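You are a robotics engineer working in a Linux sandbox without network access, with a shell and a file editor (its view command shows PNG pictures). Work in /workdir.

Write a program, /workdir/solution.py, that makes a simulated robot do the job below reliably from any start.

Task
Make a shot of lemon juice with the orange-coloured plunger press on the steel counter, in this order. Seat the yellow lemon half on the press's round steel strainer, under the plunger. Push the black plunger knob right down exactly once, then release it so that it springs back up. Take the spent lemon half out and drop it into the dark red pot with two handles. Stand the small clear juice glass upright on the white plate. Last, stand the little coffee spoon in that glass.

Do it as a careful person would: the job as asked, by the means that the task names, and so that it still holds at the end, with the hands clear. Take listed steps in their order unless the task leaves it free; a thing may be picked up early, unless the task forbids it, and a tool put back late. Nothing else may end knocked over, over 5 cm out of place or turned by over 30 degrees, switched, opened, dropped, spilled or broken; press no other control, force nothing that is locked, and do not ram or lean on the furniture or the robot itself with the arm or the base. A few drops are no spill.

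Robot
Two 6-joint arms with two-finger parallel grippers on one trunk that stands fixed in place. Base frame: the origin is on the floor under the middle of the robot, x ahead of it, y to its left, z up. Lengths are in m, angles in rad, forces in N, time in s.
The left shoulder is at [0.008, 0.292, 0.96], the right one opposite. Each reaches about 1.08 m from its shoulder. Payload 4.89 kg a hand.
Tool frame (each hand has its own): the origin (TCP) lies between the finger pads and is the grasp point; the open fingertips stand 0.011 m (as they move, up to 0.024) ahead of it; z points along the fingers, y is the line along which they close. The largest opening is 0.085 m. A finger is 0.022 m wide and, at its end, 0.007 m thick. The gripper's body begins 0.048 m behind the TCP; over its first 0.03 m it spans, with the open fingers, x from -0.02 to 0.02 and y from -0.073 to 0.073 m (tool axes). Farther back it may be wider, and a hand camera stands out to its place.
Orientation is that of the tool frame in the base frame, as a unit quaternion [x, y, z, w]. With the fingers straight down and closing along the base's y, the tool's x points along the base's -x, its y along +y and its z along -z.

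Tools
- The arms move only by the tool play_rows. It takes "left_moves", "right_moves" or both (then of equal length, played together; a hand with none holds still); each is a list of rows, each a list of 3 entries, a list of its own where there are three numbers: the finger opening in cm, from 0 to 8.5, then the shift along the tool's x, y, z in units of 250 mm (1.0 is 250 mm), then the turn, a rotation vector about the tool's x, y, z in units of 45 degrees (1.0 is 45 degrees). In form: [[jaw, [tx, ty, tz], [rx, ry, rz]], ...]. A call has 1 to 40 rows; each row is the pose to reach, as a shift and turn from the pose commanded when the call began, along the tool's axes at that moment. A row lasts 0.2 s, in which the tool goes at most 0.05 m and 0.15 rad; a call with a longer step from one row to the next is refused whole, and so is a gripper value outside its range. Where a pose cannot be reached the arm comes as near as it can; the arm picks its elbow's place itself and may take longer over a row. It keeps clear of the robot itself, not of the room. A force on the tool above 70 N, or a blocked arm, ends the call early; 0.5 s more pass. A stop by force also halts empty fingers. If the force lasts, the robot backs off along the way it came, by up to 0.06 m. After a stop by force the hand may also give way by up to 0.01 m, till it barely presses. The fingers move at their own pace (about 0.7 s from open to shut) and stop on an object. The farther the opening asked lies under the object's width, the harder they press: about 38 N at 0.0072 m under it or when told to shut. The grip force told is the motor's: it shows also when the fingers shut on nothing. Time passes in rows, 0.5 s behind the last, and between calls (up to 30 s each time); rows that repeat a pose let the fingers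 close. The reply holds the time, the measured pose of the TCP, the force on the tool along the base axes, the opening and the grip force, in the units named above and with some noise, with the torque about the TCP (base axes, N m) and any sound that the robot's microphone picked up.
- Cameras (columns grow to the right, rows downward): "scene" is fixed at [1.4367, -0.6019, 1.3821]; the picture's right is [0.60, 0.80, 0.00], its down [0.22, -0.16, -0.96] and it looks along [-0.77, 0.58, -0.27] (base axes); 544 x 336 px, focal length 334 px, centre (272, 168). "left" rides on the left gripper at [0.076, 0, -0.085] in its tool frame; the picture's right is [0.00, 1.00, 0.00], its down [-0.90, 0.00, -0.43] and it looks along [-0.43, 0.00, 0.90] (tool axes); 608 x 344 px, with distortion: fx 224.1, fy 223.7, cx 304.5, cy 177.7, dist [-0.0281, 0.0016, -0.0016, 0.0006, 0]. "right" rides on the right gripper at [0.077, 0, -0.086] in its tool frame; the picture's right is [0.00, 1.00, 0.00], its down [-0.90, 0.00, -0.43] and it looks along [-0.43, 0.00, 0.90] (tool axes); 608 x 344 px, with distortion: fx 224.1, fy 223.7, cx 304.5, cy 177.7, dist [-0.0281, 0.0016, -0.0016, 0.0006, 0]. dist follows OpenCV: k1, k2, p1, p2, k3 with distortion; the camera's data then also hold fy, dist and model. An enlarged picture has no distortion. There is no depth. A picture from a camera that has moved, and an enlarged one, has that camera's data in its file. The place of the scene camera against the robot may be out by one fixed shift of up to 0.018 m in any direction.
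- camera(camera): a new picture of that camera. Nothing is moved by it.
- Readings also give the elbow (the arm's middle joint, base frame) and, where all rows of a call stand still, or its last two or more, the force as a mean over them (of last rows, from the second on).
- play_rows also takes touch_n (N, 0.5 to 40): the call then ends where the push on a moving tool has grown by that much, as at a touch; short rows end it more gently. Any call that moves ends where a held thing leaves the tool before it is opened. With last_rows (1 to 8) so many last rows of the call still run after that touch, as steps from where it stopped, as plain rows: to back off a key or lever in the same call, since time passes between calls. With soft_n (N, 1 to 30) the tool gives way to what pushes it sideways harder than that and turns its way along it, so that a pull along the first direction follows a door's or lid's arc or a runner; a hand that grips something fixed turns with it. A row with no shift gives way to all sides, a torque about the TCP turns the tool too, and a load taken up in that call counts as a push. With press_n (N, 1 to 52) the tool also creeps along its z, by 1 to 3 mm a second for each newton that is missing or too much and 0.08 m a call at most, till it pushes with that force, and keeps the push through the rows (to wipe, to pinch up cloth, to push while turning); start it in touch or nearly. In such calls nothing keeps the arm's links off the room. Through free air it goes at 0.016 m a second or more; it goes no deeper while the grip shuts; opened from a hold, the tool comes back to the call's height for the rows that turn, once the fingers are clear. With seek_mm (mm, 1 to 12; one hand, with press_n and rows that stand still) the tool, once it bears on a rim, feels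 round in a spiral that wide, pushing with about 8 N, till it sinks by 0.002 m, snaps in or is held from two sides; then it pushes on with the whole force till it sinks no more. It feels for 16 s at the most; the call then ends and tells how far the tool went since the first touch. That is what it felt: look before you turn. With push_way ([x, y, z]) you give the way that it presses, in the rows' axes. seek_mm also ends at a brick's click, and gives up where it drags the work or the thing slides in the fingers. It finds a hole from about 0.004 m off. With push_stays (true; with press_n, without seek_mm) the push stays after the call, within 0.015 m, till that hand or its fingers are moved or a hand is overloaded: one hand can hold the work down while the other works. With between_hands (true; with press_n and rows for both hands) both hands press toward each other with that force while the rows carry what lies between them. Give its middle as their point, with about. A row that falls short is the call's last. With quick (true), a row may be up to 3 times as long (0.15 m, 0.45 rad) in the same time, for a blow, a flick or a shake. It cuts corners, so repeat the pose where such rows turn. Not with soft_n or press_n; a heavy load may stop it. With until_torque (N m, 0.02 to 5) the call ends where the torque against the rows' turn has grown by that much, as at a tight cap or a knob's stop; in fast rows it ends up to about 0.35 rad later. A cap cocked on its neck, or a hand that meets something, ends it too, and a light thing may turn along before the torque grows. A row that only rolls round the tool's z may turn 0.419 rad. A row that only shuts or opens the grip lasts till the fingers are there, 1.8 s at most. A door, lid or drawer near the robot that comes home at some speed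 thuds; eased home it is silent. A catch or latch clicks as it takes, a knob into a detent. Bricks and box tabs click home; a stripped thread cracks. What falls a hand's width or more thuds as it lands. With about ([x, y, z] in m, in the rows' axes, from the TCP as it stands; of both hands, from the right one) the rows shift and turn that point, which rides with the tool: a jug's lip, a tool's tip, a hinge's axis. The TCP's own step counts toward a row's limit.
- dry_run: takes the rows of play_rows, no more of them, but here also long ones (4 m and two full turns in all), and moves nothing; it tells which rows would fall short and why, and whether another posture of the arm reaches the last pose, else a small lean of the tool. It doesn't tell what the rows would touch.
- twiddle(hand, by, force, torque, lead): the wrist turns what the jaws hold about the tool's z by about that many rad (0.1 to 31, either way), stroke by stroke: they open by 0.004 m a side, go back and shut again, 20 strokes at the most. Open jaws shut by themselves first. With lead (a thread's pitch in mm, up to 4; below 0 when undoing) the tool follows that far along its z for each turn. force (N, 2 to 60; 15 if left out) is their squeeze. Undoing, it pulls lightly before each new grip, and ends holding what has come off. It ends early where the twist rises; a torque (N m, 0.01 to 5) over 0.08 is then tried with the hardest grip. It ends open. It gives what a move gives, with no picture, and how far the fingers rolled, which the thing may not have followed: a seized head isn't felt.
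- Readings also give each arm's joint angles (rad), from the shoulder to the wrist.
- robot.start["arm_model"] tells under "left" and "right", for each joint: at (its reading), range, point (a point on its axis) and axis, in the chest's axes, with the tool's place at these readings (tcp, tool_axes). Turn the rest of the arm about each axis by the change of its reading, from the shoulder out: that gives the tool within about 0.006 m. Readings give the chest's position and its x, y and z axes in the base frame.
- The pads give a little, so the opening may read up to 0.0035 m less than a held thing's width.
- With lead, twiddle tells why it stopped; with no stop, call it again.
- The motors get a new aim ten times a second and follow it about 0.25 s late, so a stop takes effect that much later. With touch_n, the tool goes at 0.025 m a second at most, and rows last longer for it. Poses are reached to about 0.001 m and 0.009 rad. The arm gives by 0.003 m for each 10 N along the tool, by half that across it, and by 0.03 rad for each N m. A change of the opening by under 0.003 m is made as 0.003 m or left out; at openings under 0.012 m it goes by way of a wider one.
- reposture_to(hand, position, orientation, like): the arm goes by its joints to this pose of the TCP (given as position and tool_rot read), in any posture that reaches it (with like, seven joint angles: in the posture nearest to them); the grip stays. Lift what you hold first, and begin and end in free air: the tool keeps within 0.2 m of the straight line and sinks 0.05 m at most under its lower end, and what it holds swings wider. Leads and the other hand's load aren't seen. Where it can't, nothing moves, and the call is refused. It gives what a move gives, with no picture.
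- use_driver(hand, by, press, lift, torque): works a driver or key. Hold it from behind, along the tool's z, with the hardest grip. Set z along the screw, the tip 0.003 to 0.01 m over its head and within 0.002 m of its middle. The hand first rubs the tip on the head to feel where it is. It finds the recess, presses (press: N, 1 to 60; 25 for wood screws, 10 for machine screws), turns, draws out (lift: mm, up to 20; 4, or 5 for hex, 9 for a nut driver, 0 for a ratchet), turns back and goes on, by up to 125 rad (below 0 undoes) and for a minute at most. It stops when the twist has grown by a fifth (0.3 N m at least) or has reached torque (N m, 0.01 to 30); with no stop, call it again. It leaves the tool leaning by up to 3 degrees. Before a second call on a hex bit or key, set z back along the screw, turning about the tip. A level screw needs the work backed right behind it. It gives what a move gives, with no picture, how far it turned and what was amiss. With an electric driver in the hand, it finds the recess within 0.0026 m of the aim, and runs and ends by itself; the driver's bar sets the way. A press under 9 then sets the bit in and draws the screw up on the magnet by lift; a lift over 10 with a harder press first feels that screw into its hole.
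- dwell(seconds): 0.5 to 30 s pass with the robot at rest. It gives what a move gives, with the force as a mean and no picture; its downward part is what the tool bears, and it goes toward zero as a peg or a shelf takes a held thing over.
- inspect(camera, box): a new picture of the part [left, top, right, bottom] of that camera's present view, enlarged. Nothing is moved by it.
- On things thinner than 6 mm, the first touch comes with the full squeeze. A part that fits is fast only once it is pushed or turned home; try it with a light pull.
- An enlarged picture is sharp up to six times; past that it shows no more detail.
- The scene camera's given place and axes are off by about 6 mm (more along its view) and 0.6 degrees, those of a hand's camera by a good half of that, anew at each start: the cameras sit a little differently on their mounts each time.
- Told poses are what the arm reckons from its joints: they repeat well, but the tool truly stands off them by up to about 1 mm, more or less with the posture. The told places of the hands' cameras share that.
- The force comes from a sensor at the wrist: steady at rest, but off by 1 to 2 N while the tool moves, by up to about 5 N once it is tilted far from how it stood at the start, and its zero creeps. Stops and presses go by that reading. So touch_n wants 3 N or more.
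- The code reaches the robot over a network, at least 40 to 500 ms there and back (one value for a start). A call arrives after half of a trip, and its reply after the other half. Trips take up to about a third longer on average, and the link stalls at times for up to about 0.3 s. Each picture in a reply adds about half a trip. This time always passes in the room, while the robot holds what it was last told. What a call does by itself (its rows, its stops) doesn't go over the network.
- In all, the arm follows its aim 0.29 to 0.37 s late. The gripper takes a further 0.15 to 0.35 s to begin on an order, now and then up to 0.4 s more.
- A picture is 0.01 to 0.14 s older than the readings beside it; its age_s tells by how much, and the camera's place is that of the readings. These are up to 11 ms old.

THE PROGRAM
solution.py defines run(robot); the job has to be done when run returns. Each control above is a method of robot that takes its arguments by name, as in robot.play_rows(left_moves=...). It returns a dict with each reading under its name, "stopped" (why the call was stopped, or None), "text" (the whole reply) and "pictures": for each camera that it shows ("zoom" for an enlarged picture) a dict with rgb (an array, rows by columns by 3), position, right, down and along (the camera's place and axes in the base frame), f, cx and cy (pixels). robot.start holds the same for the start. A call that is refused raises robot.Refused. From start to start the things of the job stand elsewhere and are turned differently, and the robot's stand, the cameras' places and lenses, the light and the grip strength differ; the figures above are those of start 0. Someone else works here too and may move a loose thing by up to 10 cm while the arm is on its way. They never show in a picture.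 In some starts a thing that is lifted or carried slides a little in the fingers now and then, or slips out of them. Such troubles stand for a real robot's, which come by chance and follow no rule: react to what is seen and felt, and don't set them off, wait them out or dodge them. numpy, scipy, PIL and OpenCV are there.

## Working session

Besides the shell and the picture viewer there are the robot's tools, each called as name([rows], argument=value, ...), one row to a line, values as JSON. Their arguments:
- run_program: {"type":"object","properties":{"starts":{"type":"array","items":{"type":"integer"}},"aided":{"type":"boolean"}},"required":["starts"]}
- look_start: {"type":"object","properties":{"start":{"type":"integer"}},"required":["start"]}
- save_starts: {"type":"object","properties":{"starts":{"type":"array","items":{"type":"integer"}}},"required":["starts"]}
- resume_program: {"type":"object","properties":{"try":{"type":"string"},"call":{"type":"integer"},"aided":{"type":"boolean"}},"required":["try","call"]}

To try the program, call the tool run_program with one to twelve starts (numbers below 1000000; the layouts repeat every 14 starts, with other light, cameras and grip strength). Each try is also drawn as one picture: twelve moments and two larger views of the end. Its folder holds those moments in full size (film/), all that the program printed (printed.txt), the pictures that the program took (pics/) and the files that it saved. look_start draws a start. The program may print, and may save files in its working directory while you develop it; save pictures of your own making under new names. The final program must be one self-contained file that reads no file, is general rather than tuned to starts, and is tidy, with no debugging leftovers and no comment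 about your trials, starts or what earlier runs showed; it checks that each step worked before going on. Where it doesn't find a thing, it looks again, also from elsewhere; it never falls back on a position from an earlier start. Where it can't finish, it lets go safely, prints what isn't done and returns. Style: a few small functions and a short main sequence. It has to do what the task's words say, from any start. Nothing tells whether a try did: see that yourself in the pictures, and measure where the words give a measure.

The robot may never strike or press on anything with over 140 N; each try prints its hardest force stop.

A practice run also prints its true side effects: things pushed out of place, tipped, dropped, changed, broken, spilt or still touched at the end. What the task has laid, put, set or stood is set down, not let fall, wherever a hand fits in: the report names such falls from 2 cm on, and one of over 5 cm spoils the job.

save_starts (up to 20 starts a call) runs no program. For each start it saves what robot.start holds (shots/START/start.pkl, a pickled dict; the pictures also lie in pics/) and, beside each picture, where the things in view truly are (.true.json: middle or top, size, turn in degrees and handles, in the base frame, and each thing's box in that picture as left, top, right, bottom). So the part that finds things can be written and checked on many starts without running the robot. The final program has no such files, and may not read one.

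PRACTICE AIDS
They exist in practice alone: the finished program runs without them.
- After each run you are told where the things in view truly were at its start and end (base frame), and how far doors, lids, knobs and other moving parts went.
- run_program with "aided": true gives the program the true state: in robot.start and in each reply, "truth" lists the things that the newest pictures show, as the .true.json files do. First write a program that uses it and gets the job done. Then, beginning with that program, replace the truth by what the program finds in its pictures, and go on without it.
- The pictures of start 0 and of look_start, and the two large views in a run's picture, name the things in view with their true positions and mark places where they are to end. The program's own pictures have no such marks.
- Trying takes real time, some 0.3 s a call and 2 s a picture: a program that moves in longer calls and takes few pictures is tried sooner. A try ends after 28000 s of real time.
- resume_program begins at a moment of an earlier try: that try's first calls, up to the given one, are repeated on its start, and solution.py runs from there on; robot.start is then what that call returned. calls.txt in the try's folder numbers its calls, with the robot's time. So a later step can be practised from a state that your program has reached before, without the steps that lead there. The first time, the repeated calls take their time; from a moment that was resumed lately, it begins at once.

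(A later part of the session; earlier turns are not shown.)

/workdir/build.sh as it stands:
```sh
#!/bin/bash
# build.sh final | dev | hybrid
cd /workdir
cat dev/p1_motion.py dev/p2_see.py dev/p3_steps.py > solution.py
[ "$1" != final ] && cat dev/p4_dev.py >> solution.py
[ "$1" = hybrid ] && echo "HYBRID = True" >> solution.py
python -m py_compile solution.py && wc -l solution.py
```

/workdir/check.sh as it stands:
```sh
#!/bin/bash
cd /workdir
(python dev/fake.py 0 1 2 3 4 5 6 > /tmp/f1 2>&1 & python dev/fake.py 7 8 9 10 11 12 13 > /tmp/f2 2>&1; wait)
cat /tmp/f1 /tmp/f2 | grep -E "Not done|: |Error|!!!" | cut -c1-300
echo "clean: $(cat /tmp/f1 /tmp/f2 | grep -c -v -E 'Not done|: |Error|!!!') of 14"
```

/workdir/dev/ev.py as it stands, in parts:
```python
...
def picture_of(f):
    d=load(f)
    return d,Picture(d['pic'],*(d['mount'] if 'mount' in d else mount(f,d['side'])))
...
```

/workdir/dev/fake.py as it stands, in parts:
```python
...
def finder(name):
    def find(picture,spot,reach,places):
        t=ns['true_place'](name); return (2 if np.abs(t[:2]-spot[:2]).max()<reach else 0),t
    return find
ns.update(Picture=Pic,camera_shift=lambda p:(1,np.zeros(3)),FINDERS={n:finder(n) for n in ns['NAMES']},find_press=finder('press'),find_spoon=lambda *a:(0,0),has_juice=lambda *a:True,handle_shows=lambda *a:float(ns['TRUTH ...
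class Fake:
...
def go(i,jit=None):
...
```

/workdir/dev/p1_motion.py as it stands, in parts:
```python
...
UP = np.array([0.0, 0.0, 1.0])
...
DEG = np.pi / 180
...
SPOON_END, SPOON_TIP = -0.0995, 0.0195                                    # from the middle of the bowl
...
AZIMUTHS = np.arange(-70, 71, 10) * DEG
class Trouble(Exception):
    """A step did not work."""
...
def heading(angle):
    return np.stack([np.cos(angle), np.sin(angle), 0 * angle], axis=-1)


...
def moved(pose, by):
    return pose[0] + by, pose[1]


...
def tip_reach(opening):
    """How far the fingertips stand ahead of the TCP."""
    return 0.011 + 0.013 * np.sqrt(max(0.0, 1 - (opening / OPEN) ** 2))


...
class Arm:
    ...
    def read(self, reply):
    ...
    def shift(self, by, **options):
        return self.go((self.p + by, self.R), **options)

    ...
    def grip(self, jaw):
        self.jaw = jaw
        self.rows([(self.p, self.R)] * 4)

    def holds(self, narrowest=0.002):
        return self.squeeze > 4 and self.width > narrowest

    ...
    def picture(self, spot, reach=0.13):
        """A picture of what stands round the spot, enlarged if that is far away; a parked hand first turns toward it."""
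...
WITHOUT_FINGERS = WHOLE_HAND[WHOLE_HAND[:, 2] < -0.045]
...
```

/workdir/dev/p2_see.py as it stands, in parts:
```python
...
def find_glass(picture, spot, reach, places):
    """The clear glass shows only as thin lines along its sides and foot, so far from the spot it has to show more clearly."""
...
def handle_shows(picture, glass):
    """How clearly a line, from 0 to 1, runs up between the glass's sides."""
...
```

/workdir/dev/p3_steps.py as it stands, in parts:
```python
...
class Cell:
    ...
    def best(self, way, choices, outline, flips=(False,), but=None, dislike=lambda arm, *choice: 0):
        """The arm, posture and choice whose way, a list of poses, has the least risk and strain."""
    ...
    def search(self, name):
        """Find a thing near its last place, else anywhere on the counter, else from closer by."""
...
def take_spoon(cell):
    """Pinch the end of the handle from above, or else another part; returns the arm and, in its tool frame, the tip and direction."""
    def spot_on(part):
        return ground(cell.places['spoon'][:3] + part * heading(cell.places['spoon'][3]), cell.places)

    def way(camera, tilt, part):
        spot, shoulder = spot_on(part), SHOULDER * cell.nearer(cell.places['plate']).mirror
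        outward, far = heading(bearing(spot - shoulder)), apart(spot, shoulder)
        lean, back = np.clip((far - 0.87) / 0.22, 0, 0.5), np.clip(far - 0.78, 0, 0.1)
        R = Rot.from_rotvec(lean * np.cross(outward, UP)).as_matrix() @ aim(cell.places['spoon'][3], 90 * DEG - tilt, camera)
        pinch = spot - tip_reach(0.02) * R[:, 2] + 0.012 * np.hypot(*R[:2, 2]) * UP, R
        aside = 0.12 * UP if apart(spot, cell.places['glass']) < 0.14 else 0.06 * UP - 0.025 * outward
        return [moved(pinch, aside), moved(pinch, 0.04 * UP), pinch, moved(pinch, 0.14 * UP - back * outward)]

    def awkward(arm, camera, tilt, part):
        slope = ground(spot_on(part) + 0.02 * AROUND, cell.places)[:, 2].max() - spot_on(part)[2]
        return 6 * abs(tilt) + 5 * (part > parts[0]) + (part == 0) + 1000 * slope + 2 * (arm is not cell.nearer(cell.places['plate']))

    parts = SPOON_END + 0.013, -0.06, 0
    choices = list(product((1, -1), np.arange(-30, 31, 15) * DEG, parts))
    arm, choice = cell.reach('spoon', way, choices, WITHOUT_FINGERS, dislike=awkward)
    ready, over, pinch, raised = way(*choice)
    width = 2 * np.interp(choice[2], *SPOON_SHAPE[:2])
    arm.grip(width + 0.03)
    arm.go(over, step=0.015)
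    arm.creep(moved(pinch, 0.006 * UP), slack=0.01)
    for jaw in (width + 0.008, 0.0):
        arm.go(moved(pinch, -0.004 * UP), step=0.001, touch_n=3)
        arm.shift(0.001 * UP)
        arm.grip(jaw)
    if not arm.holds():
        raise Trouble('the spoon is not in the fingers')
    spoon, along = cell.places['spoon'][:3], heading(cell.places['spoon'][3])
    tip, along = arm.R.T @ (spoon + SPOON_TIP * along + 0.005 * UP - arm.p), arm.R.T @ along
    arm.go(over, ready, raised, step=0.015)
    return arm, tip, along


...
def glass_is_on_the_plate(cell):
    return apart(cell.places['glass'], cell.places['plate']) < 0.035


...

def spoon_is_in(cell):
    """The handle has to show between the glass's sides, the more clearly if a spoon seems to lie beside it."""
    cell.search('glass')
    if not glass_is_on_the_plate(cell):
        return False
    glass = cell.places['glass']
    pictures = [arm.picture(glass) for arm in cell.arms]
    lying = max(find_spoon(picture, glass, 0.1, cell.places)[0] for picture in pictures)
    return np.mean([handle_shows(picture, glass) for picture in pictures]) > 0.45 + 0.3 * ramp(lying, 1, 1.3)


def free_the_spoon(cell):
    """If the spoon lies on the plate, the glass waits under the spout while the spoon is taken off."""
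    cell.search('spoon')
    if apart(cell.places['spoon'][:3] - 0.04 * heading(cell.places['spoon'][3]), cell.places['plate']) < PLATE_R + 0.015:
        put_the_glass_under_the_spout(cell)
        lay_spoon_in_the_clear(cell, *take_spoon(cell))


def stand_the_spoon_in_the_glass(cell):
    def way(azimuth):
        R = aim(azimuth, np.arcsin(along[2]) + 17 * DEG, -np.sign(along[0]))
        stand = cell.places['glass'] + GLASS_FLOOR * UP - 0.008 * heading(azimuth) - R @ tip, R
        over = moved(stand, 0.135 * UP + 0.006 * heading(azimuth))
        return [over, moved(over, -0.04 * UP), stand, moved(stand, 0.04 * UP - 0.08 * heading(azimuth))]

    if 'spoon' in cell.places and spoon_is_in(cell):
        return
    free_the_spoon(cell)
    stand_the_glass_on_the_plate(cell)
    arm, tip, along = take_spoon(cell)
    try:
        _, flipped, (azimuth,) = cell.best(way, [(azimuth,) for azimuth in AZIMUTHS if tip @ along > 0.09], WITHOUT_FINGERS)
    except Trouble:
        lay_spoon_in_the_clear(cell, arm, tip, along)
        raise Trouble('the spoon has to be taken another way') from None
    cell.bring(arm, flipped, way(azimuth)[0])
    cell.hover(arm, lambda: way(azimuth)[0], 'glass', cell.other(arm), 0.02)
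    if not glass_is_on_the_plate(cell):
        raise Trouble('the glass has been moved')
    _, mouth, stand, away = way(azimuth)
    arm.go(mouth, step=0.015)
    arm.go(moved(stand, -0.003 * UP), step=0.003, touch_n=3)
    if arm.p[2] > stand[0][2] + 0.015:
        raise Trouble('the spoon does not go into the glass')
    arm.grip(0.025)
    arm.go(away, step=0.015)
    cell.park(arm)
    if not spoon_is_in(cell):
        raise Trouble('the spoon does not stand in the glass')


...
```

```bash
cd /workdir && python - <<'E'
p='dev/p3_steps.py'; s=open(p).read()
old=s[s.index("    for jaw in (width + 0.008, 0.0):"):s.index("    if not arm.holds():\n        raise Trouble('the spoon is not in the fingers')")]
new='''    arm.go(moved(pinch, -0.004 * UP), step=0.001, touch_n=3)
    arm.shift(0.001 * UP)
    arm.grip(width + 0.008)
    arm.go(moved(pinch, -0.004 * UP), step=0.001, touch_n=3)
    arm.grip(0.0)
'''
s=s.replace(old,new)
s=s.replace("parts = SPOON_END + 0.013, -0.06, 0","parts = -0.076, -0.055, 0")
s=s.replace('"""Pinch the end of the handle from above, or else another part; returns','"""Pinch the handle near its end from above, or else another part; returns')
s=s.replace("np.arcsin(along[2]) + 17 * DEG","np.arcsin(along[2]) + 20 * DEG").replace("GLASS_FLOOR * UP - 0.008 * heading(azimuth)","GLASS_FLOOR * UP - 0.012 * heading(azimuth)")
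s=s.replace('''    try:
        _, flipped, (azimuth,) = cell.best(way, [(azimuth,) for azimuth in AZIMUTHS if tip @ along > 0.09], WITHOUT_FINGERS)
''','''    below_fingers = tip @ along - tip_reach(0.01) * along[2]
    try:
        _, flipped, (azimuth,) = cell.best(way, [(azimuth,) for azimuth in AZIMUTHS if below_fingers > 0.085], WITHOUT_FINGERS)
''')
s=s.replace("    arm.grip(0.025)\n    arm.go(away","    arm.grip(0.02)\n    arm.go(away")
open(p,'w').write(s)
E
./check.sh
cat > dev/st2.py <<'E'
import sys; sys.path.insert(0,'dev')
from ev import *
for f in sys.argv[1:]:
    d,pic=picture_of(f); P=d['P']; t=d['truth']['coffee spoon']
    if 'spot' not in d: continue
    g=d['spot']; s,p=find_glass(pic,g[:3],0.02,{k:P[k] for k in ('press','plate')})
    print(f[5:-10],d['side'][0],'IN ' if t['centre'][2]>0.92 else 'out','%.2f'%handle_shows(pic,g),'%.2f'%handle_shows(pic,p),'%.2f'%s)
E
ls runs/*/*stood.pkl | grep -v 033_ > /tmp/l; (python dev/st2.py $(head -66 /tmp/l) > /tmp/o1 & python dev/st2.py $(tail -n +67 /tmp/l) > /tmp/o2; wait); cat /tmp/o1 /tmp/o2 > /tmp/o; grep IN /tmp/o | sort -k5 -n | head -6; echo;  grep out /tmp/o | sort -k5 -n | tail -6; echo;  grep out /tmp/o | sort -k4 -n | tail -5
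```

```text
clean: 14 of 14
021_start36/090 r IN  0.43 0.46 2.91
022_start40/074 r IN  0.57 0.57 3.48
025_start78/073 r IN  0.54 0.58 2.97
021_start28/076 l IN  0.61 0.60 3.02
022_start45/096 r IN  0.58 0.61 3.30
021_start37/072 r IN  0.64 0.65 3.09

025_start74/093 r out 0.23 0.22 2.48
032_start74/009 l out 0.20 0.22 2.68
032_start74/049 l out 0.62 0.25 2.86
032_start74/025 l out 0.49 0.26 2.97
034_start74/008 l out 0.22 0.27 2.72
034_start74/009 l out 0.22 0.27 2.72

032_start74/049 l out 0.62 0.25 2.86
035_start74/026 l out 0.63 0.10 2.93
035_start74/027 l out 0.63 0.10 2.93
035_start74/035 l out 0.63 0.07 2.89
035_start74/036 l out 0.63 0.07 2.89
```

```bash
cd /workdir && python - <<'E'
p='dev/p3_steps.py'; s=open(p).read()
a=s.index('def spoon_is_in(cell):'); b=s.index('def free_the_spoon(cell):')
s=s[:a]+'''def spoon_is_in(cell):
    def shows(picture):
        return handle_shows(picture, find_glass(picture, cell.places['glass'], 0.02, cell.places)[1])

    cell.search('glass')
    return glass_is_on_the_plate(cell) and np.mean([shows(arm.picture(cell.places['glass'])) for arm in cell.arms]) > 0.42


'''+s[b:]
open(p,'w').write(s)
p='dev/fake.py'; s=open(p).read()
s=s.replace("find_spoon=lambda *a:(0,0),","find_glass=finder('glass'),")
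open(p,'w').write(s)
E
./check.sh && ./build.sh dev && cp dev/p3_steps.py dev/old/p3_037.py
```

```text
clean: 14 of 14
1162 solution.py
```

run_program(starts=[100,101,102,103,104,105,106,107,108,109,110,111], aided=true)

```text
start 100: the program ran to its end; ended at 310 s after 167 calls; force stops 1, the hardest at 70 N; side effects: none; picture: runs/037_start100/film.png
truly, at the start (base frame, m): lemon half middle [0.759, -0.279, 0.902], turned -166.0 degrees; citrus press strainer top [0.88, -0.06, 1.034], turned 90.0 degrees; citrus press plunger middle [0.88, -0.06, 1.193], slid to -0.0 (shut 0.0, open 0.086); enamel pot middle [0.976, 0.323, 0.94], turned -74.0 degrees; small glass middle [0.902, -0.028, 0.942], turned 121.0 degrees; serving platter middle [0.798, -0.27, 0.894], turned -166.0 degrees; coffee spoon middle [0.875, -0.478, 0.885], turned 114.0 degrees
truly, at the end (base frame, m): lemon half middle [0.962, 0.333, 0.894], turned -119.0 degrees; citrus press strainer top [0.88, -0.06, 1.034], turned 90.0 degrees; citrus press plunger middle [0.88, -0.06, 1.193], slid to -0.0 (shut 0.0, open 0.086); enamel pot middle [0.976, 0.323, 0.94], turned -74.0 degrees; small glass middle [0.883, -0.062, 0.942], turned 121.0 degrees; serving platter middle [0.798, -0.27, 0.894], turned -166.0 degrees; coffee spoon middle [0.875, -0.478, 0.885], turned 114.0 degrees
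truly, parts that move: citrus press plunger slides from 0 (shut) to 86 (open) mm: -0 at the start, -0 to 75.7 on the way, -0 at the end; brava sauce pump head slides from 0 (shut) to 30 (open) mm: -0 at the start, -0 to -0 on the way, -0 at the end; napkin drawer slides from 0 (shut) to 400 (open) mm: 0 at the start, 0 to 0 on the way, 0 at the end; roll drawer slides from 0 (shut) to 400 (open) mm: 0 at the start, 0 to 0 on the way, 0 at the end
drop the lemon into the pot: stopped in row 15 (left hand): the held thing left the tool
drop the lemon into the pot: the way is not clear
drop the lemon into the pot: the way is not clear
drop the lemon into the pot: the way is not clear
drop the lemon into the pot: the way is not clear
drop the lemon into the pot: the way is not clear
drop the lemon into the pot: the way is not clear
Not done: drop the lemon into the pot
Not done: stand the glass on the plate
Not done: stand the spoon in the glass

start 101: the program ran to its end; ended at 420 s after 218 calls; force stops 0; side effects: none; picture: runs/037_start101/film.png
truly, at the start (base frame, m): lemon half middle [0.807, -0.171, 0.902], turned 69.0 degrees; citrus press strainer top [0.83, -0.01, 1.034], turned 90.0 degrees; citrus press plunger middle [0.83, -0.01, 1.193], slid to -0.0 (shut 0.0, open 0.086); enamel pot middle [0.764, 0.302, 0.94], turned 142.0 degrees; small glass middle [0.83, -0.01, 0.942], turned -90.0 degrees; serving platter middle [0.793, -0.209, 0.894], turned 69.0 degrees; coffee spoon middle [0.702, -0.476, 0.885], turned 128.0 degrees
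truly, at the end (base frame, m): citrus press strainer top [0.83, -0.01, 1.034], turned 90.0 degrees; citrus press plunger middle [0.83, -0.01, 1.193], slid to -0.0 (shut 0.0, open 0.086); enamel pot middle [0.764, 0.302, 0.94], turned 142.0 degrees; small glass middle [0.792, -0.214, 0.939], turned -93.0 degrees; serving platter middle [0.793, -0.209, 0.894], turned 69.0 degrees; coffee spoon middle [0.798, -0.214, 0.95], turned -174.0 degrees
truly, parts that move: citrus press plunger slides from 0 (shut) to 86 (open) mm: -0 at the start, -0 to 75.4 on the way, -0 at the end; brava sauce pump head slides from 0 (shut) to 30 (open) mm: -0 at the start, -0 to -0 on the way, -0 at the end; alioli pump head slides from 0 (shut) to 30 (open) mm: -0 at the start, -0 to -0 on the way, -0 at the end; napkin drawer slides from 0 (shut) to 400 (open) mm: 0 at the start, 0 to 0 on the way, 0 at the end; roll drawer slides from 0 (shut) to 400 (open) mm: 0 at the start, 0 to 0 on the way, 0 at the end; toaster browning dial turns from 0 (shut) to 250 (open) degrees: 100 at the start, 100 to 100 on the way, 100 at the end; toaster lever slides from 0 (shut) to 76 (open) mm: -0 at the start, -0 to -0 on the way, -0 at the end

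start 102: the program ran to its end; ended at 482 s after 272 calls; force stops 0; side effects: none; picture: runs/037_start102/film.png
truly, at the start (base frame, m): lemon half middle [0.711, -0.045, 0.902], turned 117.0 degrees; citrus press strainer top [0.83, 0.19, 1.034], turned 90.0 degrees; citrus press plunger middle [0.83, 0.19, 1.193], slid to -0.0 (shut 0.0, open 0.086); enamel pot middle [0.771, 0.507, 0.94], turned -55.0 degrees; small glass middle [0.787, 0.182, 0.942], turned -18.0 degrees; serving platter middle [0.729, -0.081, 0.894], turned 117.0 degrees; coffee spoon middle [0.776, -0.296, 0.885], turned 32.0 degrees
truly, at the end (base frame, m): lemon half middle [0.8, 0.511, 0.895], turned -162.0 degrees; citrus press strainer top [0.83, 0.19, 1.034], turned 90.0 degrees; citrus press plunger middle [0.83, 0.19, 1.193], slid to -0.0 (shut 0.0, open 0.086); enamel pot middle [0.771, 0.507, 0.94], turned -55.0 degrees; small glass middle [0.725, -0.081, 0.939], turned -47.0 degrees; serving platter middle [0.729, -0.081, 0.894], turned 117.0 degrees; coffee spoon middle [0.73, -0.082, 0.95], turned 177.0 degrees
truly, parts that move: citrus press plunger slides from 0 (shut) to 86 (open) mm: -0 at the start, -0 to 73.7 on the way, -0 at the end; napkin drawer slides from 0 (shut) to 400 (open) mm: 0 at the start, 0 to 0 on the way, 0 at the end; brava sauce pump head slides from 0 (shut) to 30 (open) mm: -0 at the start, -0 to -0 on the way, -0 at the end; roll drawer slides from 0 (shut) to 400 (open) mm: 0 at the start, 0 to 0 on the way, 0 at the end; alioli pump head slides from 0 (shut) to 30 (open) mm: -0 at the start, -0 to -0 on the way, -0 at the end; toaster browning dial turns from 0 (shut) to 250 (open) degrees: 100 at the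 start, 100 to 100 on the way, 100 at the end; toaster lever slides from 0 (shut) to 76 (open) mm: -0 at the start, -0 to -0 on the way, -0 at the end
stand the spoon in the glass: stopped in row 5 (right hand): the held thing left the tool

start 103: the program ran to its end; ended at 568 s after 274 calls; force stops 0; side effects: none; picture: runs/037_start103/film.png
truly, at the start (base frame, m): lemon half middle [0.645, -0.24, 0.902], turned 168.0 degrees; citrus press strainer top [0.78, -0.06, 1.034], turned 90.0 degrees; citrus press plunger middle [0.78, -0.06, 1.193], slid to -0.0 (shut 0.0, open 0.086); enamel pot middle [0.686, 0.296, 0.94], turned -161.0 degrees; small glass middle [0.797, -0.025, 0.942], turned -26.0 degrees; serving platter middle [0.684, -0.248, 0.894], turned 168.0 degrees; coffee spoon middle [0.632, -0.498, 0.885], turned -159.0 degrees
truly, at the end (base frame, m): lemon half middle [0.713, 0.302, 0.894], turned -162.0 degrees; citrus press strainer top [0.78, -0.06, 1.034], turned 90.0 degrees; citrus press plunger middle [0.78, -0.06, 1.193], slid to -0.0 (shut 0.0, open 0.086); enamel pot middle [0.686, 0.296, 0.94], turned -161.0 degrees; small glass middle [0.678, -0.25, 0.939], turned -23.0 degrees; serving platter middle [0.684, -0.248, 0.894], turned 168.0 degrees; coffee spoon middle [0.684, -0.248, 0.951], turned -179.0 degrees
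truly, parts that move: citrus press plunger slides from 0 (shut) to 86 (open) mm: -0 at the start, -0 to 74.3 on the way, -0 at the end; brava sauce pump head slides from 0 (shut) to 30 (open) mm: -0 at the start, -0 to -0 on the way, -0 at the end; alioli pump head slides from 0 (shut) to 30 (open) mm: -0 at the start, -0 to -0 on the way, -0 at the end; napkin drawer slides from 0 (shut) to 400 (open) mm: 0 at the start, 0 to 0 on the way, 0 at the end; roll drawer slides from 0 (shut) to 400 (open) mm: 0 at the start, 0 to 0 on the way, 0 at the end; dish cupboard left door turns from 0 (shut) to 105 (open) degrees: 0 at the start, 0 to 0 on the way, 0 at the end
stand the spoon in the glass: stopped in row 5 (right hand): the held thing left the tool

start 104: the program ran to its end; ended at 550 s after 274 calls; force stops 0; side effects: none; picture: runs/037_start104/film.png
truly, at the start (base frame, m): lemon half middle [0.881, -0.373, 0.902], turned 22.0 degrees; citrus press strainer top [0.93, -0.11, 1.034], turned 90.0 degrees; citrus press plunger middle [0.93, -0.11, 1.193], slid to -0.0 (shut 0.0, open 0.086); enamel pot middle [0.894, 0.209, 0.94], turned 175.0 degrees; small glass middle [0.946, -0.076, 0.942], turned 37.0 degrees; serving platter middle [0.844, -0.388, 0.894], turned 22.0 degrees; coffee spoon middle [0.832, -0.577, 0.885], turned -180.0 degrees
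truly, at the end (base frame, m): citrus press strainer top [0.93, -0.11, 1.034], turned 90.0 degrees; citrus press plunger middle [0.93, -0.11, 1.193], slid to -0.0 (shut 0.0, open 0.086); enamel pot middle [0.894, 0.209, 0.94], turned 175.0 degrees; small glass middle [0.841, -0.387, 0.939], turned 15.0 degrees; serving platter middle [0.844, -0.388, 0.894], turned 22.0 degrees; coffee spoon middle [0.847, -0.388, 0.951], turned 164.0 degrees
truly, parts that move: citrus press plunger slides from 0 (shut) to 86 (open) mm: -0 at the start, -0 to 75.3 on the way, -0 at the end; napkin drawer slides from 0 (shut) to 400 (open) mm: 0 at the start, 0 to 0 on the way, 0 at the end; brava sauce pump head slides from 0 (shut) to 30 (open) mm: -0 at the start, -0 to -0 on the way, -0 at the end; roll drawer slides from 0 (shut) to 400 (open) mm: 0 at the start, 0 to 0 on the way, 0 at the end; toaster browning dial turns from 0 (shut) to 250 (open) degrees: 100 at the start, 100 to 100 on the way, 100 at the end; toaster lever slides from 0 (shut) to 76 (open) mm: -0 at the start, -0 to -0 on the way, -0 at the end
drop the lemon into the pot: stopped in row 9 (left hand): the held thing left the tool

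start 105: the program ran to its end; ended at 404 s after 225 calls; force stops 0; side effects: none; picture: runs/037_start105/film.png
truly, at the start (base frame, m): lemon half middle [0.737, -0.219, 0.902], turned 106.0 degrees; citrus press strainer top [0.88, -0.06, 1.034], turned 90.0 degrees; citrus press plunger middle [0.88, -0.06, 1.193], slid to -0.0 (shut 0.0, open 0.086); enamel pot middle [0.796, 0.448, 0.94], turned 98.0 degrees; small glass middle [0.88, -0.06, 0.942], turned -90.0 degrees; serving platter middle [0.748, -0.258, 0.894], turned 106.0 degrees; coffee spoon middle [0.839, -0.545, 0.885], turned -131.0 degrees
truly, at the end (base frame, m): lemon half middle [0.82, 0.448, 0.894], turned 178.0 degrees; citrus press strainer top [0.88, -0.06, 1.034], turned 90.0 degrees; citrus press plunger middle [0.88, -0.06, 1.193], slid to -0.0 (shut 0.0, open 0.086); enamel pot middle [0.796, 0.448, 0.94], turned 98.0 degrees; small glass middle [0.739, -0.26, 0.939], turned -91.0 degrees; serving platter middle [0.748, -0.258, 0.894], turned 106.0 degrees; coffee spoon middle [0.744, -0.26, 0.95], turned 178.0 degrees
truly, parts that move: citrus press plunger slides from 0 (shut) to 86 (open) mm: -0 at the start, -0 to 74.9 on the way, -0 at the end; brava sauce pump head slides from 0 (shut) to 30 (open) mm: -0 at the start, -0 to -0 on the way, -0 at the end; napkin drawer slides from 0 (shut) to 400 (open) mm: 0 at the start, 0 to 0 on the way, 0 at the end; roll drawer slides from 0 (shut) to 400 (open) mm: 0 at the start, 0 to 0 on the way, 0 at the end; alioli pump head slides from 0 (shut) to 30 (open) mm: -0 at the start, -0 to -0 on the way, -0 at the end; toaster browning dial turns from 0 (shut) to 250 (open) degrees: 100 at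 the start, 100 to 100 on the way, 100 at the end; toaster lever slides from 0 (shut) to 76 (open) mm: -0 at the start, -0 to -0 on the way, -0 at the end

start 106: the program ran to its end; ended at 510 s after 246 calls; force stops 0; side effects: none; picture: runs/037_start106/film.png
truly, at the start (base frame, m): lemon half middle [0.864, -0.049, 0.902], turned 79.0 degrees; citrus press strainer top [0.98, 0.09, 1.034], turned 90.0 degrees; citrus press plunger middle [0.98, 0.09, 1.193], slid to -0.0 (shut 0.0, open 0.086); enamel pot middle [0.898, 0.327, 0.94], turned 34.0 degrees; small glass middle [0.933, 0.098, 0.942], turned 11.0 degrees; serving platter middle [0.856, -0.088, 0.894], turned 79.0 degrees; coffee spoon middle [0.846, -0.351, 0.885], turned -83.0 degrees
truly, at the end (base frame, m): lemon half middle [0.927, 0.32, 0.894], turned 88.0 degrees; citrus press strainer top [0.98, 0.09, 1.034], turned 90.0 degrees; citrus press plunger middle [0.98, 0.09, 1.193], slid to -0.0 (shut 0.0, open 0.086); enamel pot middle [0.898, 0.327, 0.94], turned 34.0 degrees; small glass middle [0.842, -0.087, 0.939], turned -5.0 degrees; serving platter middle [0.856, -0.088, 0.894], turned 78.0 degrees; coffee spoon middle [0.846, -0.083, 0.95], turned -153.0 degrees
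truly, parts that move: citrus press plunger slides from 0 (shut) to 86 (open) mm: -0 at the start, -0 to 74.2 on the way, -0 at the end; heat lamp switch turns from -30 (shut) to 30 (open) degrees: -30 at the start, -30 to -30 on the way, -30 at the end; napkin drawer slides from 0 (shut) to 400 (open) mm: 0 at the start, 0 to 0 on the way, 0 at the end; brava sauce pump head slides from 0 (shut) to 30 (open) mm: -0 at the start, -0 to -0 on the way, -0 at the end; roll drawer slides from 0 (shut) to 400 (open) mm: 0 at the start, 0 to 0 on the way, 0 at the end; dish cupboard left door turns from 0 (shut) to 105 (open) degrees: 0 at the start, 0 to 0 on the way, 0 at the end; alioli pump head slides from 0 (shut) to 30 (open) mm: -0 at the start, -0 to -0 on the way, -0 at the end

start 107: the program ran to its end; ended at 443 s after 249 calls; force stops 0; side effects: none; picture: runs/037_start107/film.png
truly, at the start (base frame, m): lemon half middle [0.896, -0.185, 0.902], turned -102.0 degrees; citrus press strainer top [0.83, 0.04, 1.034], turned 90.0 degrees; citrus press plunger middle [0.83, 0.04, 1.193], slid to -0.0 (shut 0.0, open 0.086); enamel pot middle [0.738, 0.29, 0.94], turned 166.0 degrees; small glass middle [0.83, 0.04, 0.942], turned -90.0 degrees; serving platter middle [0.904, -0.146, 0.894], turned -102.0 degrees; coffee spoon middle [0.793, -0.361, 0.885], turned -58.0 degrees
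truly, at the end (base frame, m): lemon half middle [0.771, 0.282, 0.898], turned -115.0 degrees; citrus press strainer top [0.83, 0.04, 1.034], turned 90.0 degrees; citrus press plunger middle [0.83, 0.04, 1.193], slid to -0.0 (shut 0.0, open 0.086); enamel pot middle [0.738, 0.29, 0.94], turned 166.0 degrees; small glass middle [0.903, -0.143, 0.939], turned -85.0 degrees; serving platter middle [0.904, -0.146, 0.894], turned -102.0 degrees; coffee spoon middle [0.907, -0.137, 0.951], turned -144.0 degrees
truly, parts that move: citrus press plunger slides from 0 (shut) to 86 (open) mm: -0 at the start, -0 to 75.3 on the way, -0 at the end; napkin drawer slides from 0 (shut) to 400 (open) mm: 0 at the start, 0 to 0 on the way, 0 at the end; alioli pump head slides from 0 (shut) to 30 (open) mm: -0 at the start, -0 to -0 on the way, -0 at the end; brava sauce pump head slides from 0 (shut) to 30 (open) mm: -0 at the start, -0 to -0 on the way, -0 at the end; roll drawer slides from 0 (shut) to 400 (open) mm: 0 at the start, 0 to 0 on the way, 0 at the end; dish cupboard left door turns from 0 (shut) to 105 (open) degrees: 0 at the start, 0 to 0 on the way, 0 at the end
drop the lemon into the pot: stopped in row 3 (left hand): the held thing left the tool

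start 108: the program ran to its end; ended at 481 s after 225 calls; force stops 0; side effects: none; picture: runs/037_start108/film.png
truly, at the start (base frame, m): lemon half middle [1.022, -0.218, 0.902], turned 9.0 degrees; citrus press strainer top [0.93, -0.01, 1.034], turned 90.0 degrees; citrus press plunger middle [0.93, -0.01, 1.193], slid to -0.0 (shut 0.0, open 0.086); enamel pot middle [0.866, 0.32, 0.94], turned -103.0 degrees; small glass middle [0.93, -0.01, 0.942], turned -90.0 degrees; serving platter middle [0.982, -0.225, 0.894], turned 9.0 degrees; coffee spoon middle [0.894, -0.507, 0.885], turned 38.0 degrees
truly, at the end (base frame, m): lemon half middle [0.888, 0.311, 0.895], turned 38.0 degrees; citrus press strainer top [0.93, -0.01, 1.034], turned 90.0 degrees; citrus press plunger middle [0.93, -0.01, 1.193], slid to -0.0 (shut 0.0, open 0.086); enamel pot middle [0.866, 0.32, 0.94], turned -103.0 degrees; small glass middle [0.977, -0.226, 0.939], turned -112.0 degrees; serving platter middle [0.982, -0.225, 0.894], turned 9.0 degrees; coffee spoon middle [0.982, -0.221, 0.95], turned -154.0 degrees
truly, parts that move: citrus press plunger slides from 0 (shut) to 86 (open) mm: -0 at the start, -0 to 73.6 on the way, -0 at the end; napkin drawer slides from 0 (shut) to 400 (open) mm: 0 at the start, 0 to 0 on the way, 0 at the end; alioli pump head slides from 0 (shut) to 30 (open) mm: -0 at the start, -0 to -0 on the way, -0 at the end; brava sauce pump head slides from 0 (shut) to 30 (open) mm: -0 at the start, -0 to -0 on the way, -0 at the end; roll drawer slides from 0 (shut) to 400 (open) mm: 0 at the start, 0 to 0 on the way, 0 at the end; toaster browning dial turns from 0 (shut) to 250 (open) degrees: 100 at the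 start, 100 to 100 on the way, 100 at the end; toaster lever slides from 0 (shut) to 76 (open) mm: -0 at the start, -0 to -0 on the way, -0 at the end

start 109: the program ran to its end; ended at 465 s after 252 calls; force stops 0; side effects: none; picture: runs/037_start109/film.png
truly, at the start (base frame, m): lemon half middle [0.696, -0.289, 0.902], turned 8.0 degrees; citrus press strainer top [0.78, 0.04, 1.034], turned 90.0 degrees; citrus press plunger middle [0.78, 0.04, 1.193], slid to -0.0 (shut 0.0, open 0.086); enamel pot middle [0.742, 0.428, 0.94], turned -82.0 degrees; small glass middle [0.797, 0.076, 0.942], turned -149.0 degrees; serving platter middle [0.656, -0.295, 0.894], turned 8.0 degrees; coffee spoon middle [0.585, -0.48, 0.884], turned 1.0 degrees
truly, at the end (base frame, m): lemon half middle [0.771, 0.424, 0.895], turned 69.0 degrees; citrus press strainer top [0.78, 0.04, 1.034], turned 90.0 degrees; citrus press plunger middle [0.78, 0.04, 1.193], slid to -0.0 (shut 0.0, open 0.086); enamel pot middle [0.742, 0.428, 0.94], turned -82.0 degrees; small glass middle [0.654, -0.298, 0.939], turned -174.0 degrees; serving platter middle [0.656, -0.295, 0.894], turned 8.0 degrees; coffee spoon middle [0.659, -0.303, 0.95], turned 154.0 degrees
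truly, parts that move: citrus press plunger slides from 0 (shut) to 86 (open) mm: -0 at the start, -0 to 73.3 on the way, -0 at the end; napkin drawer slides from 0 (shut) to 400 (open) mm: 0 at the start, 0 to 0 on the way, 0 at the end; brava sauce pump head slides from 0 (shut) to 30 (open) mm: -0 at the start, -0 to -0 on the way, -0 at the end; alioli pump head slides from 0 (shut) to 30 (open) mm: -0 at the start, -0 to -0 on the way, -0 at the end; dish cupboard left door turns from 0 (shut) to 105 (open) degrees: 0 at the start, 0 to 0 on the way, 0 at the end; roll drawer slides from 0 (shut) to 400 (open) mm: 0 at the start, 0 to 0 on the way, 0 at the end; toaster browning dial turns from 0 (shut) to 250 (open) degrees: 100 at the start, 100 to 100 on the way, 100 at the end

start 110: the program ran to its end; ended at 440 s after 250 calls; force stops 0; side effects: none; picture: runs/037_start110/film.png
truly, at the start (base frame, m): lemon half middle [0.84, -0.114, 0.902], turned 82.0 degrees; citrus press strainer top [0.93, 0.09, 1.034], turned 90.0 degrees; citrus press plunger middle [0.93, 0.09, 1.193], slid to -0.0 (shut 0.0, open 0.086); enamel pot middle [0.957, 0.464, 0.94], turned -159.0 degrees; small glass middle [0.891, 0.097, 0.942], turned -109.0 degrees; serving platter middle [0.834, -0.154, 0.894], turned 82.0 degrees; coffee spoon middle [0.95, -0.474, 0.885], turned 89.0 degrees
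truly, at the end (base frame, m): lemon half middle [0.99, 0.465, 0.894], turned 92.0 degrees; citrus press strainer top [0.93, 0.09, 1.034], turned 90.0 degrees; citrus press plunger middle [0.93, 0.09, 1.193], slid to -0.0 (shut 0.0, open 0.086); enamel pot middle [0.957, 0.464, 0.94], turned -159.0 degrees; small glass middle [0.828, -0.156, 0.939], turned -134.0 degrees; serving platter middle [0.834, -0.154, 0.894], turned 82.0 degrees; coffee spoon middle [0.834, -0.155, 0.95], turned -170.0 degrees
truly, parts that move: citrus press plunger slides from 0 (shut) to 86 (open) mm: -0 at the start, -0 to 75 on the way, -0 at the end; napkin drawer slides from 0 (shut) to 400 (open) mm: 0 at the start, 0 to 0 on the way, 0 at the end; brava sauce pump head slides from 0 (shut) to 30 (open) mm: -0 at the start, -0 to -0 on the way, -0 at the end; alioli pump head slides from 0 (shut) to 30 (open) mm: -0 at the start, -0 to -0 on the way, -0 at the end; roll drawer slides from 0 (shut) to 400 (open) mm: 0 at the start, 0 to 0 on the way, 0 at the end; toaster browning dial turns from 0 (shut) to 250 (open) degrees: 100 at the start, 100 to 100 on the way, 100 at the end; toaster lever slides from 0 (shut) to 76 (open) mm: -0 at the start, -0 to -0 on the way, -0 at the end
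put the glass under the spout: the glass has been moved

start 111: the program ran to its end; ended at 442 s after 243 calls; force stops 0; side effects: none; picture: runs/037_start111/film.png
truly, at the start (base frame, m): lemon half middle [0.806, -0.121, 0.902], turned -162.0 degrees; citrus press strainer top [0.93, 0.09, 1.034], turned 90.0 degrees; citrus press plunger middle [0.93, 0.09, 1.193], slid to -0.0 (shut 0.0, open 0.086); enamel pot middle [0.956, 0.396, 0.94], turned 1.0 degrees; small glass middle [0.896, 0.075, 0.942], turned 98.0 degrees; serving platter middle [0.844, -0.109, 0.894], turned -162.0 degrees; coffee spoon middle [0.901, -0.381, 0.885], turned -116.0 degrees
truly, at the end (base frame, m): lemon half middle [0.978, 0.395, 0.897], turned -122.0 degrees; citrus press strainer top [0.93, 0.09, 1.034], turned 90.0 degrees; citrus press plunger middle [0.93, 0.09, 1.193], slid to -0.0 (shut 0.0, open 0.086); enamel pot middle [0.956, 0.396, 0.94], turned 1.0 degrees; small glass middle [0.844, -0.107, 0.939], turned 76.0 degrees; serving platter middle [0.844, -0.109, 0.894], turned -162.0 degrees; coffee spoon middle [0.849, -0.104, 0.951], turned -165.0 degrees
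truly, parts that move: citrus press plunger slides from 0 (shut) to 86 (open) mm: -0 at the start, -0 to 75.9 on the way, -0 at the end; napkin drawer slides from 0 (shut) to 400 (open) mm: 0 at the start, 0 to 0 on the way, 0 at the end; brava sauce pump head slides from 0 (shut) to 30 (open) mm: -0 at the start, -0 to -0 on the way, -0 at the end; roll drawer slides from 0 (shut) to 400 (open) mm: 0 at the start, 0 to 0 on the way, 0 at the end; alioli pump head slides from 0 (shut) to 30 (open) mm: -0 at the start, -0 to -0 on the way, -0 at the end; toaster browning dial turns from 0 (shut) to 250 (open) degrees: 100 at the start, 100 to 100 on the way, 100 at the end
```

```bash
cd /workdir; awk '/== drop/{f=1} f' runs/037_start100/log.txt | cut -c1-210 | tail -42; grep -n "force on the tool passed" runs/037_start100/log.txt | cut -c1-200; grep -c -E "WRONG|MISSED" runs/037_*/log.txt | tr '\n' ' '
```

```text
== drop_the_lemon_into_the_pot
  t=247.5 r p=[ 0.4699 -0.4009  1.3003] err=[-0.1 -0.9  0.3] F=[-0.6  3.7 -2.7] w=0.0852 g=0.1   
PIC 47 plate r rng=0.65 score=2.00 at=[ 0.794 -0.273  0.88 ] err=[-4.2 -3.2  0. ]  
PIC 48 pot l rng=0.78 score=2.50 at=[0.982 0.322 0.88 ] err=[ 6.5 -1.1  0. ]  
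  t=249.7 r p=[ 0.4703 -0.3996  1.2993] err=[ 0.3  0.4 -0.7] F=[-1.2  4.6 -2.6] w=0.0852 g=0.0   
PIC 49 lemon r rng=0.71 score=1.64 at=[ 0.884 -0.065  1.034] err=[ 1.4 -3.8  5. ]  
plan left False [-40 -10] gaps 0.011 0.069
  t=256.0 l p=[0.7425 0.2352 1.2119] err=[-0.5 -0.5 -0.7] F=[-0.3 -0.6  2.5] w=0.0852 g=0.0   
  t=259.6 l p=[0.79   0.0179 1.072 ] err=[0.1 0.3 0. ] F=[-0.6 -0.9  3.1] w=0.0852 g=0.1   
  t=260.6 l p=[0.79   0.0184 1.0716] err=[ 0.1  0.8 -0.4] F=[-0.1 -1.   3.1] w=0.0852 g=0.0   
PIC 50 fingers l trust=0.60 [ 0.   0.3 -6.5]
PIC 51 lemon l rng=0.22 score=2.64 at=[ 0.884 -0.061  1.034] err=[ 1.4 -0.   5. ]  
  t=263.3 l p=[ 0.8404 -0.0245  1.0725] err=[-0.5  0.   0.5] F=[-0.8 -0.9  3.1] w=0.0739 g=0.1   
  t=265.9 l p=[ 0.8754 -0.0536  1.0716] err=[ 0.5 -0.6 -0.4] F=[-0.5 -0.8  3.2] w=0.0739 g=0.0 {'touch_n': 6}  
  t=267.9 l p=[ 0.8779 -0.055   1.0561] err=[-0.1  0.6  0.1] F=[-0.4 -0.9  3.3] w=0.0739 g=0.1 {'touch_n': 3}  
  t=269.9 l p=[ 0.8779 -0.0551  1.0559] err=[ 0.  -0.1 -0.2] F=[-0.2 -0.9  3.1] w=0.0485 g=29.8   
  t=271.3 l p=[ 0.8755 -0.0528  1.0719] err=[ 0.6  0.2 -0.1] F=[-0.2 -0.9  2.4] w=0.0485 g=30.0   
  t=273.5 l p=[0.7893 0.0178 1.0723] err=[-0.6 -0.5  0.3] F=[ 0.  -1.1  2.6] w=0.0485 g=29.3   
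  t=277.5 l p=[0.9942 0.3215 1.0674] err=[0.  1.  0.4] F=[-0.3 -0.5  1.3] w=0.0192 g=0.1  stopped in row 15 (left hand): the held thing left the tool; the commanded pose is now the 
  t=279.9 l p=[0.9941 0.3215 1.0675] err=[-0.1  0.   0.1] F=[-0.5 -0.4  1. ] w=0.0852 g=0.1   
  t=285.1 l p=[0.9521 0.3297 1.1677] err=[ 0.   0.4 -0.2] F=[-0.6 -0.4  0.8] w=0.0852 g=0.1 {'touch_n': 10}  
  t=286.8 l p=[0.9521 0.3297 1.1677] err=[0. 0. 0.] F=[-0.5 -0.4  0.9] w=0.0852 g=0.0   
  t=291.6 l p=[0.9172 0.335  1.2529] err=[  7.1  -2.5 -15.2] F=[-1.2  0.   1.7] w=0.0852 g=0.0 {'touch_n': 10} stopped in row 20 (left hand): the force on the tool changed by as much as was asked; the  
  t=293.8 l p=[0.9182 0.3352 1.2527] err=[ 1.   0.2 -0.2] F=[-1.3 -0.5  1.2] w=0.0852 g=0.1   
  t=295.1 l p=[0.9177 0.3354 1.2558] err=[  9.3  -1.5 -19.6] F=[-1.6 -0.8  0.9] w=0.0852 g=0.1 {'touch_n': 10} stopped in row 3 (left hand): the force on the tool changed by as much as was asked; the c 
  t=296.8 l p=[0.9172 0.3353 1.2554] err=[-0.5 -0.1 -0.4] F=[-0.4 -0.5  1.3] w=0.0852 g=0.1   
  t=298.7 l p=[0.9106 0.3368 1.2734] err=[ 3.3 -0.2 -4.7] F=[-14.3  -1.1  -2.7] w=0.0852 g=0.0 {'touch_n': 10} stopped in row 5 (left hand): the force on the tool changed by as much as was asked; the c 
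  t=301.2 l p=[0.9096 0.3375 1.2702] err=[-1.   0.7 -3.2] F=[-0.8 -0.4  1.6] w=0.0852 g=0.0   
  t=303.6 l p=[0.9066 0.3369 1.2831] err=[ 0.9 -1.3  3.8] F=[-2.2 -0.2  1.9] w=0.0852 g=0.0 {'touch_n': 10} stopped in row 2 (left hand): the force on the tool changed by as much as was asked; the c 
  t=305.3 l p=[0.9071 0.3371 1.2816] err=[ 0.5  0.2 -1.5] F=[-5.2 -2.  -3. ] w=0.0852 g=0.0   
  t=306.3 l p=[0.9067 0.3373 1.2826] err=[ 1.6 -0.1 -3.5] F=[-1.5 -0.4  1.6] w=0.0852 g=0.1 {'touch_n': 10} stopped in row 1 (left hand): the force on the tool changed by as much as was asked; the c 
  t=308.5 l p=[0.9073 0.3371 1.2828] err=[ 0.6 -0.2  0.2] F=[-1.6 -0.8 -3.3] w=0.0852 g=0.1  stopped in row 4 (left hand): the force on the tool passed its limit at 70 N (the readings 
  t=310.0 l p=[0.9064 0.3371 1.2832] err=[ 1.1 -0.3 -4.1] F=[-3.9 -0.7 -3.9] w=0.0852 g=0.1 {'touch_n': 10} stopped in row 1 (left hand): the force on the tool changed by as much as was asked; the c 
176:  t=308.5 l p=[0.9073 0.3371 1.2828] err=[ 0.6 -0.2  0.2] F=[-1.6 -0.8 -3.3] w=0.0852 g=0.1  stopped in row 4 (left hand): the force on the tool passed its limit at 70 N (the readings 
runs/037_start100/log.txt:0 runs/037_start101/log.txt:0 runs/037_start102/log.txt:0 runs/037_start103/log.txt:0 runs/037_start104/log.txt:1 runs/037_start105/log.txt:0 runs/037_start106/log.txt:0 runs/037_start107/log.txt:0 runs/037_start108/log.txt:0 runs/037_start109/log.txt:0 runs/037_start110/log.txt:0 runs/037_start111/log.txt:0 
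```

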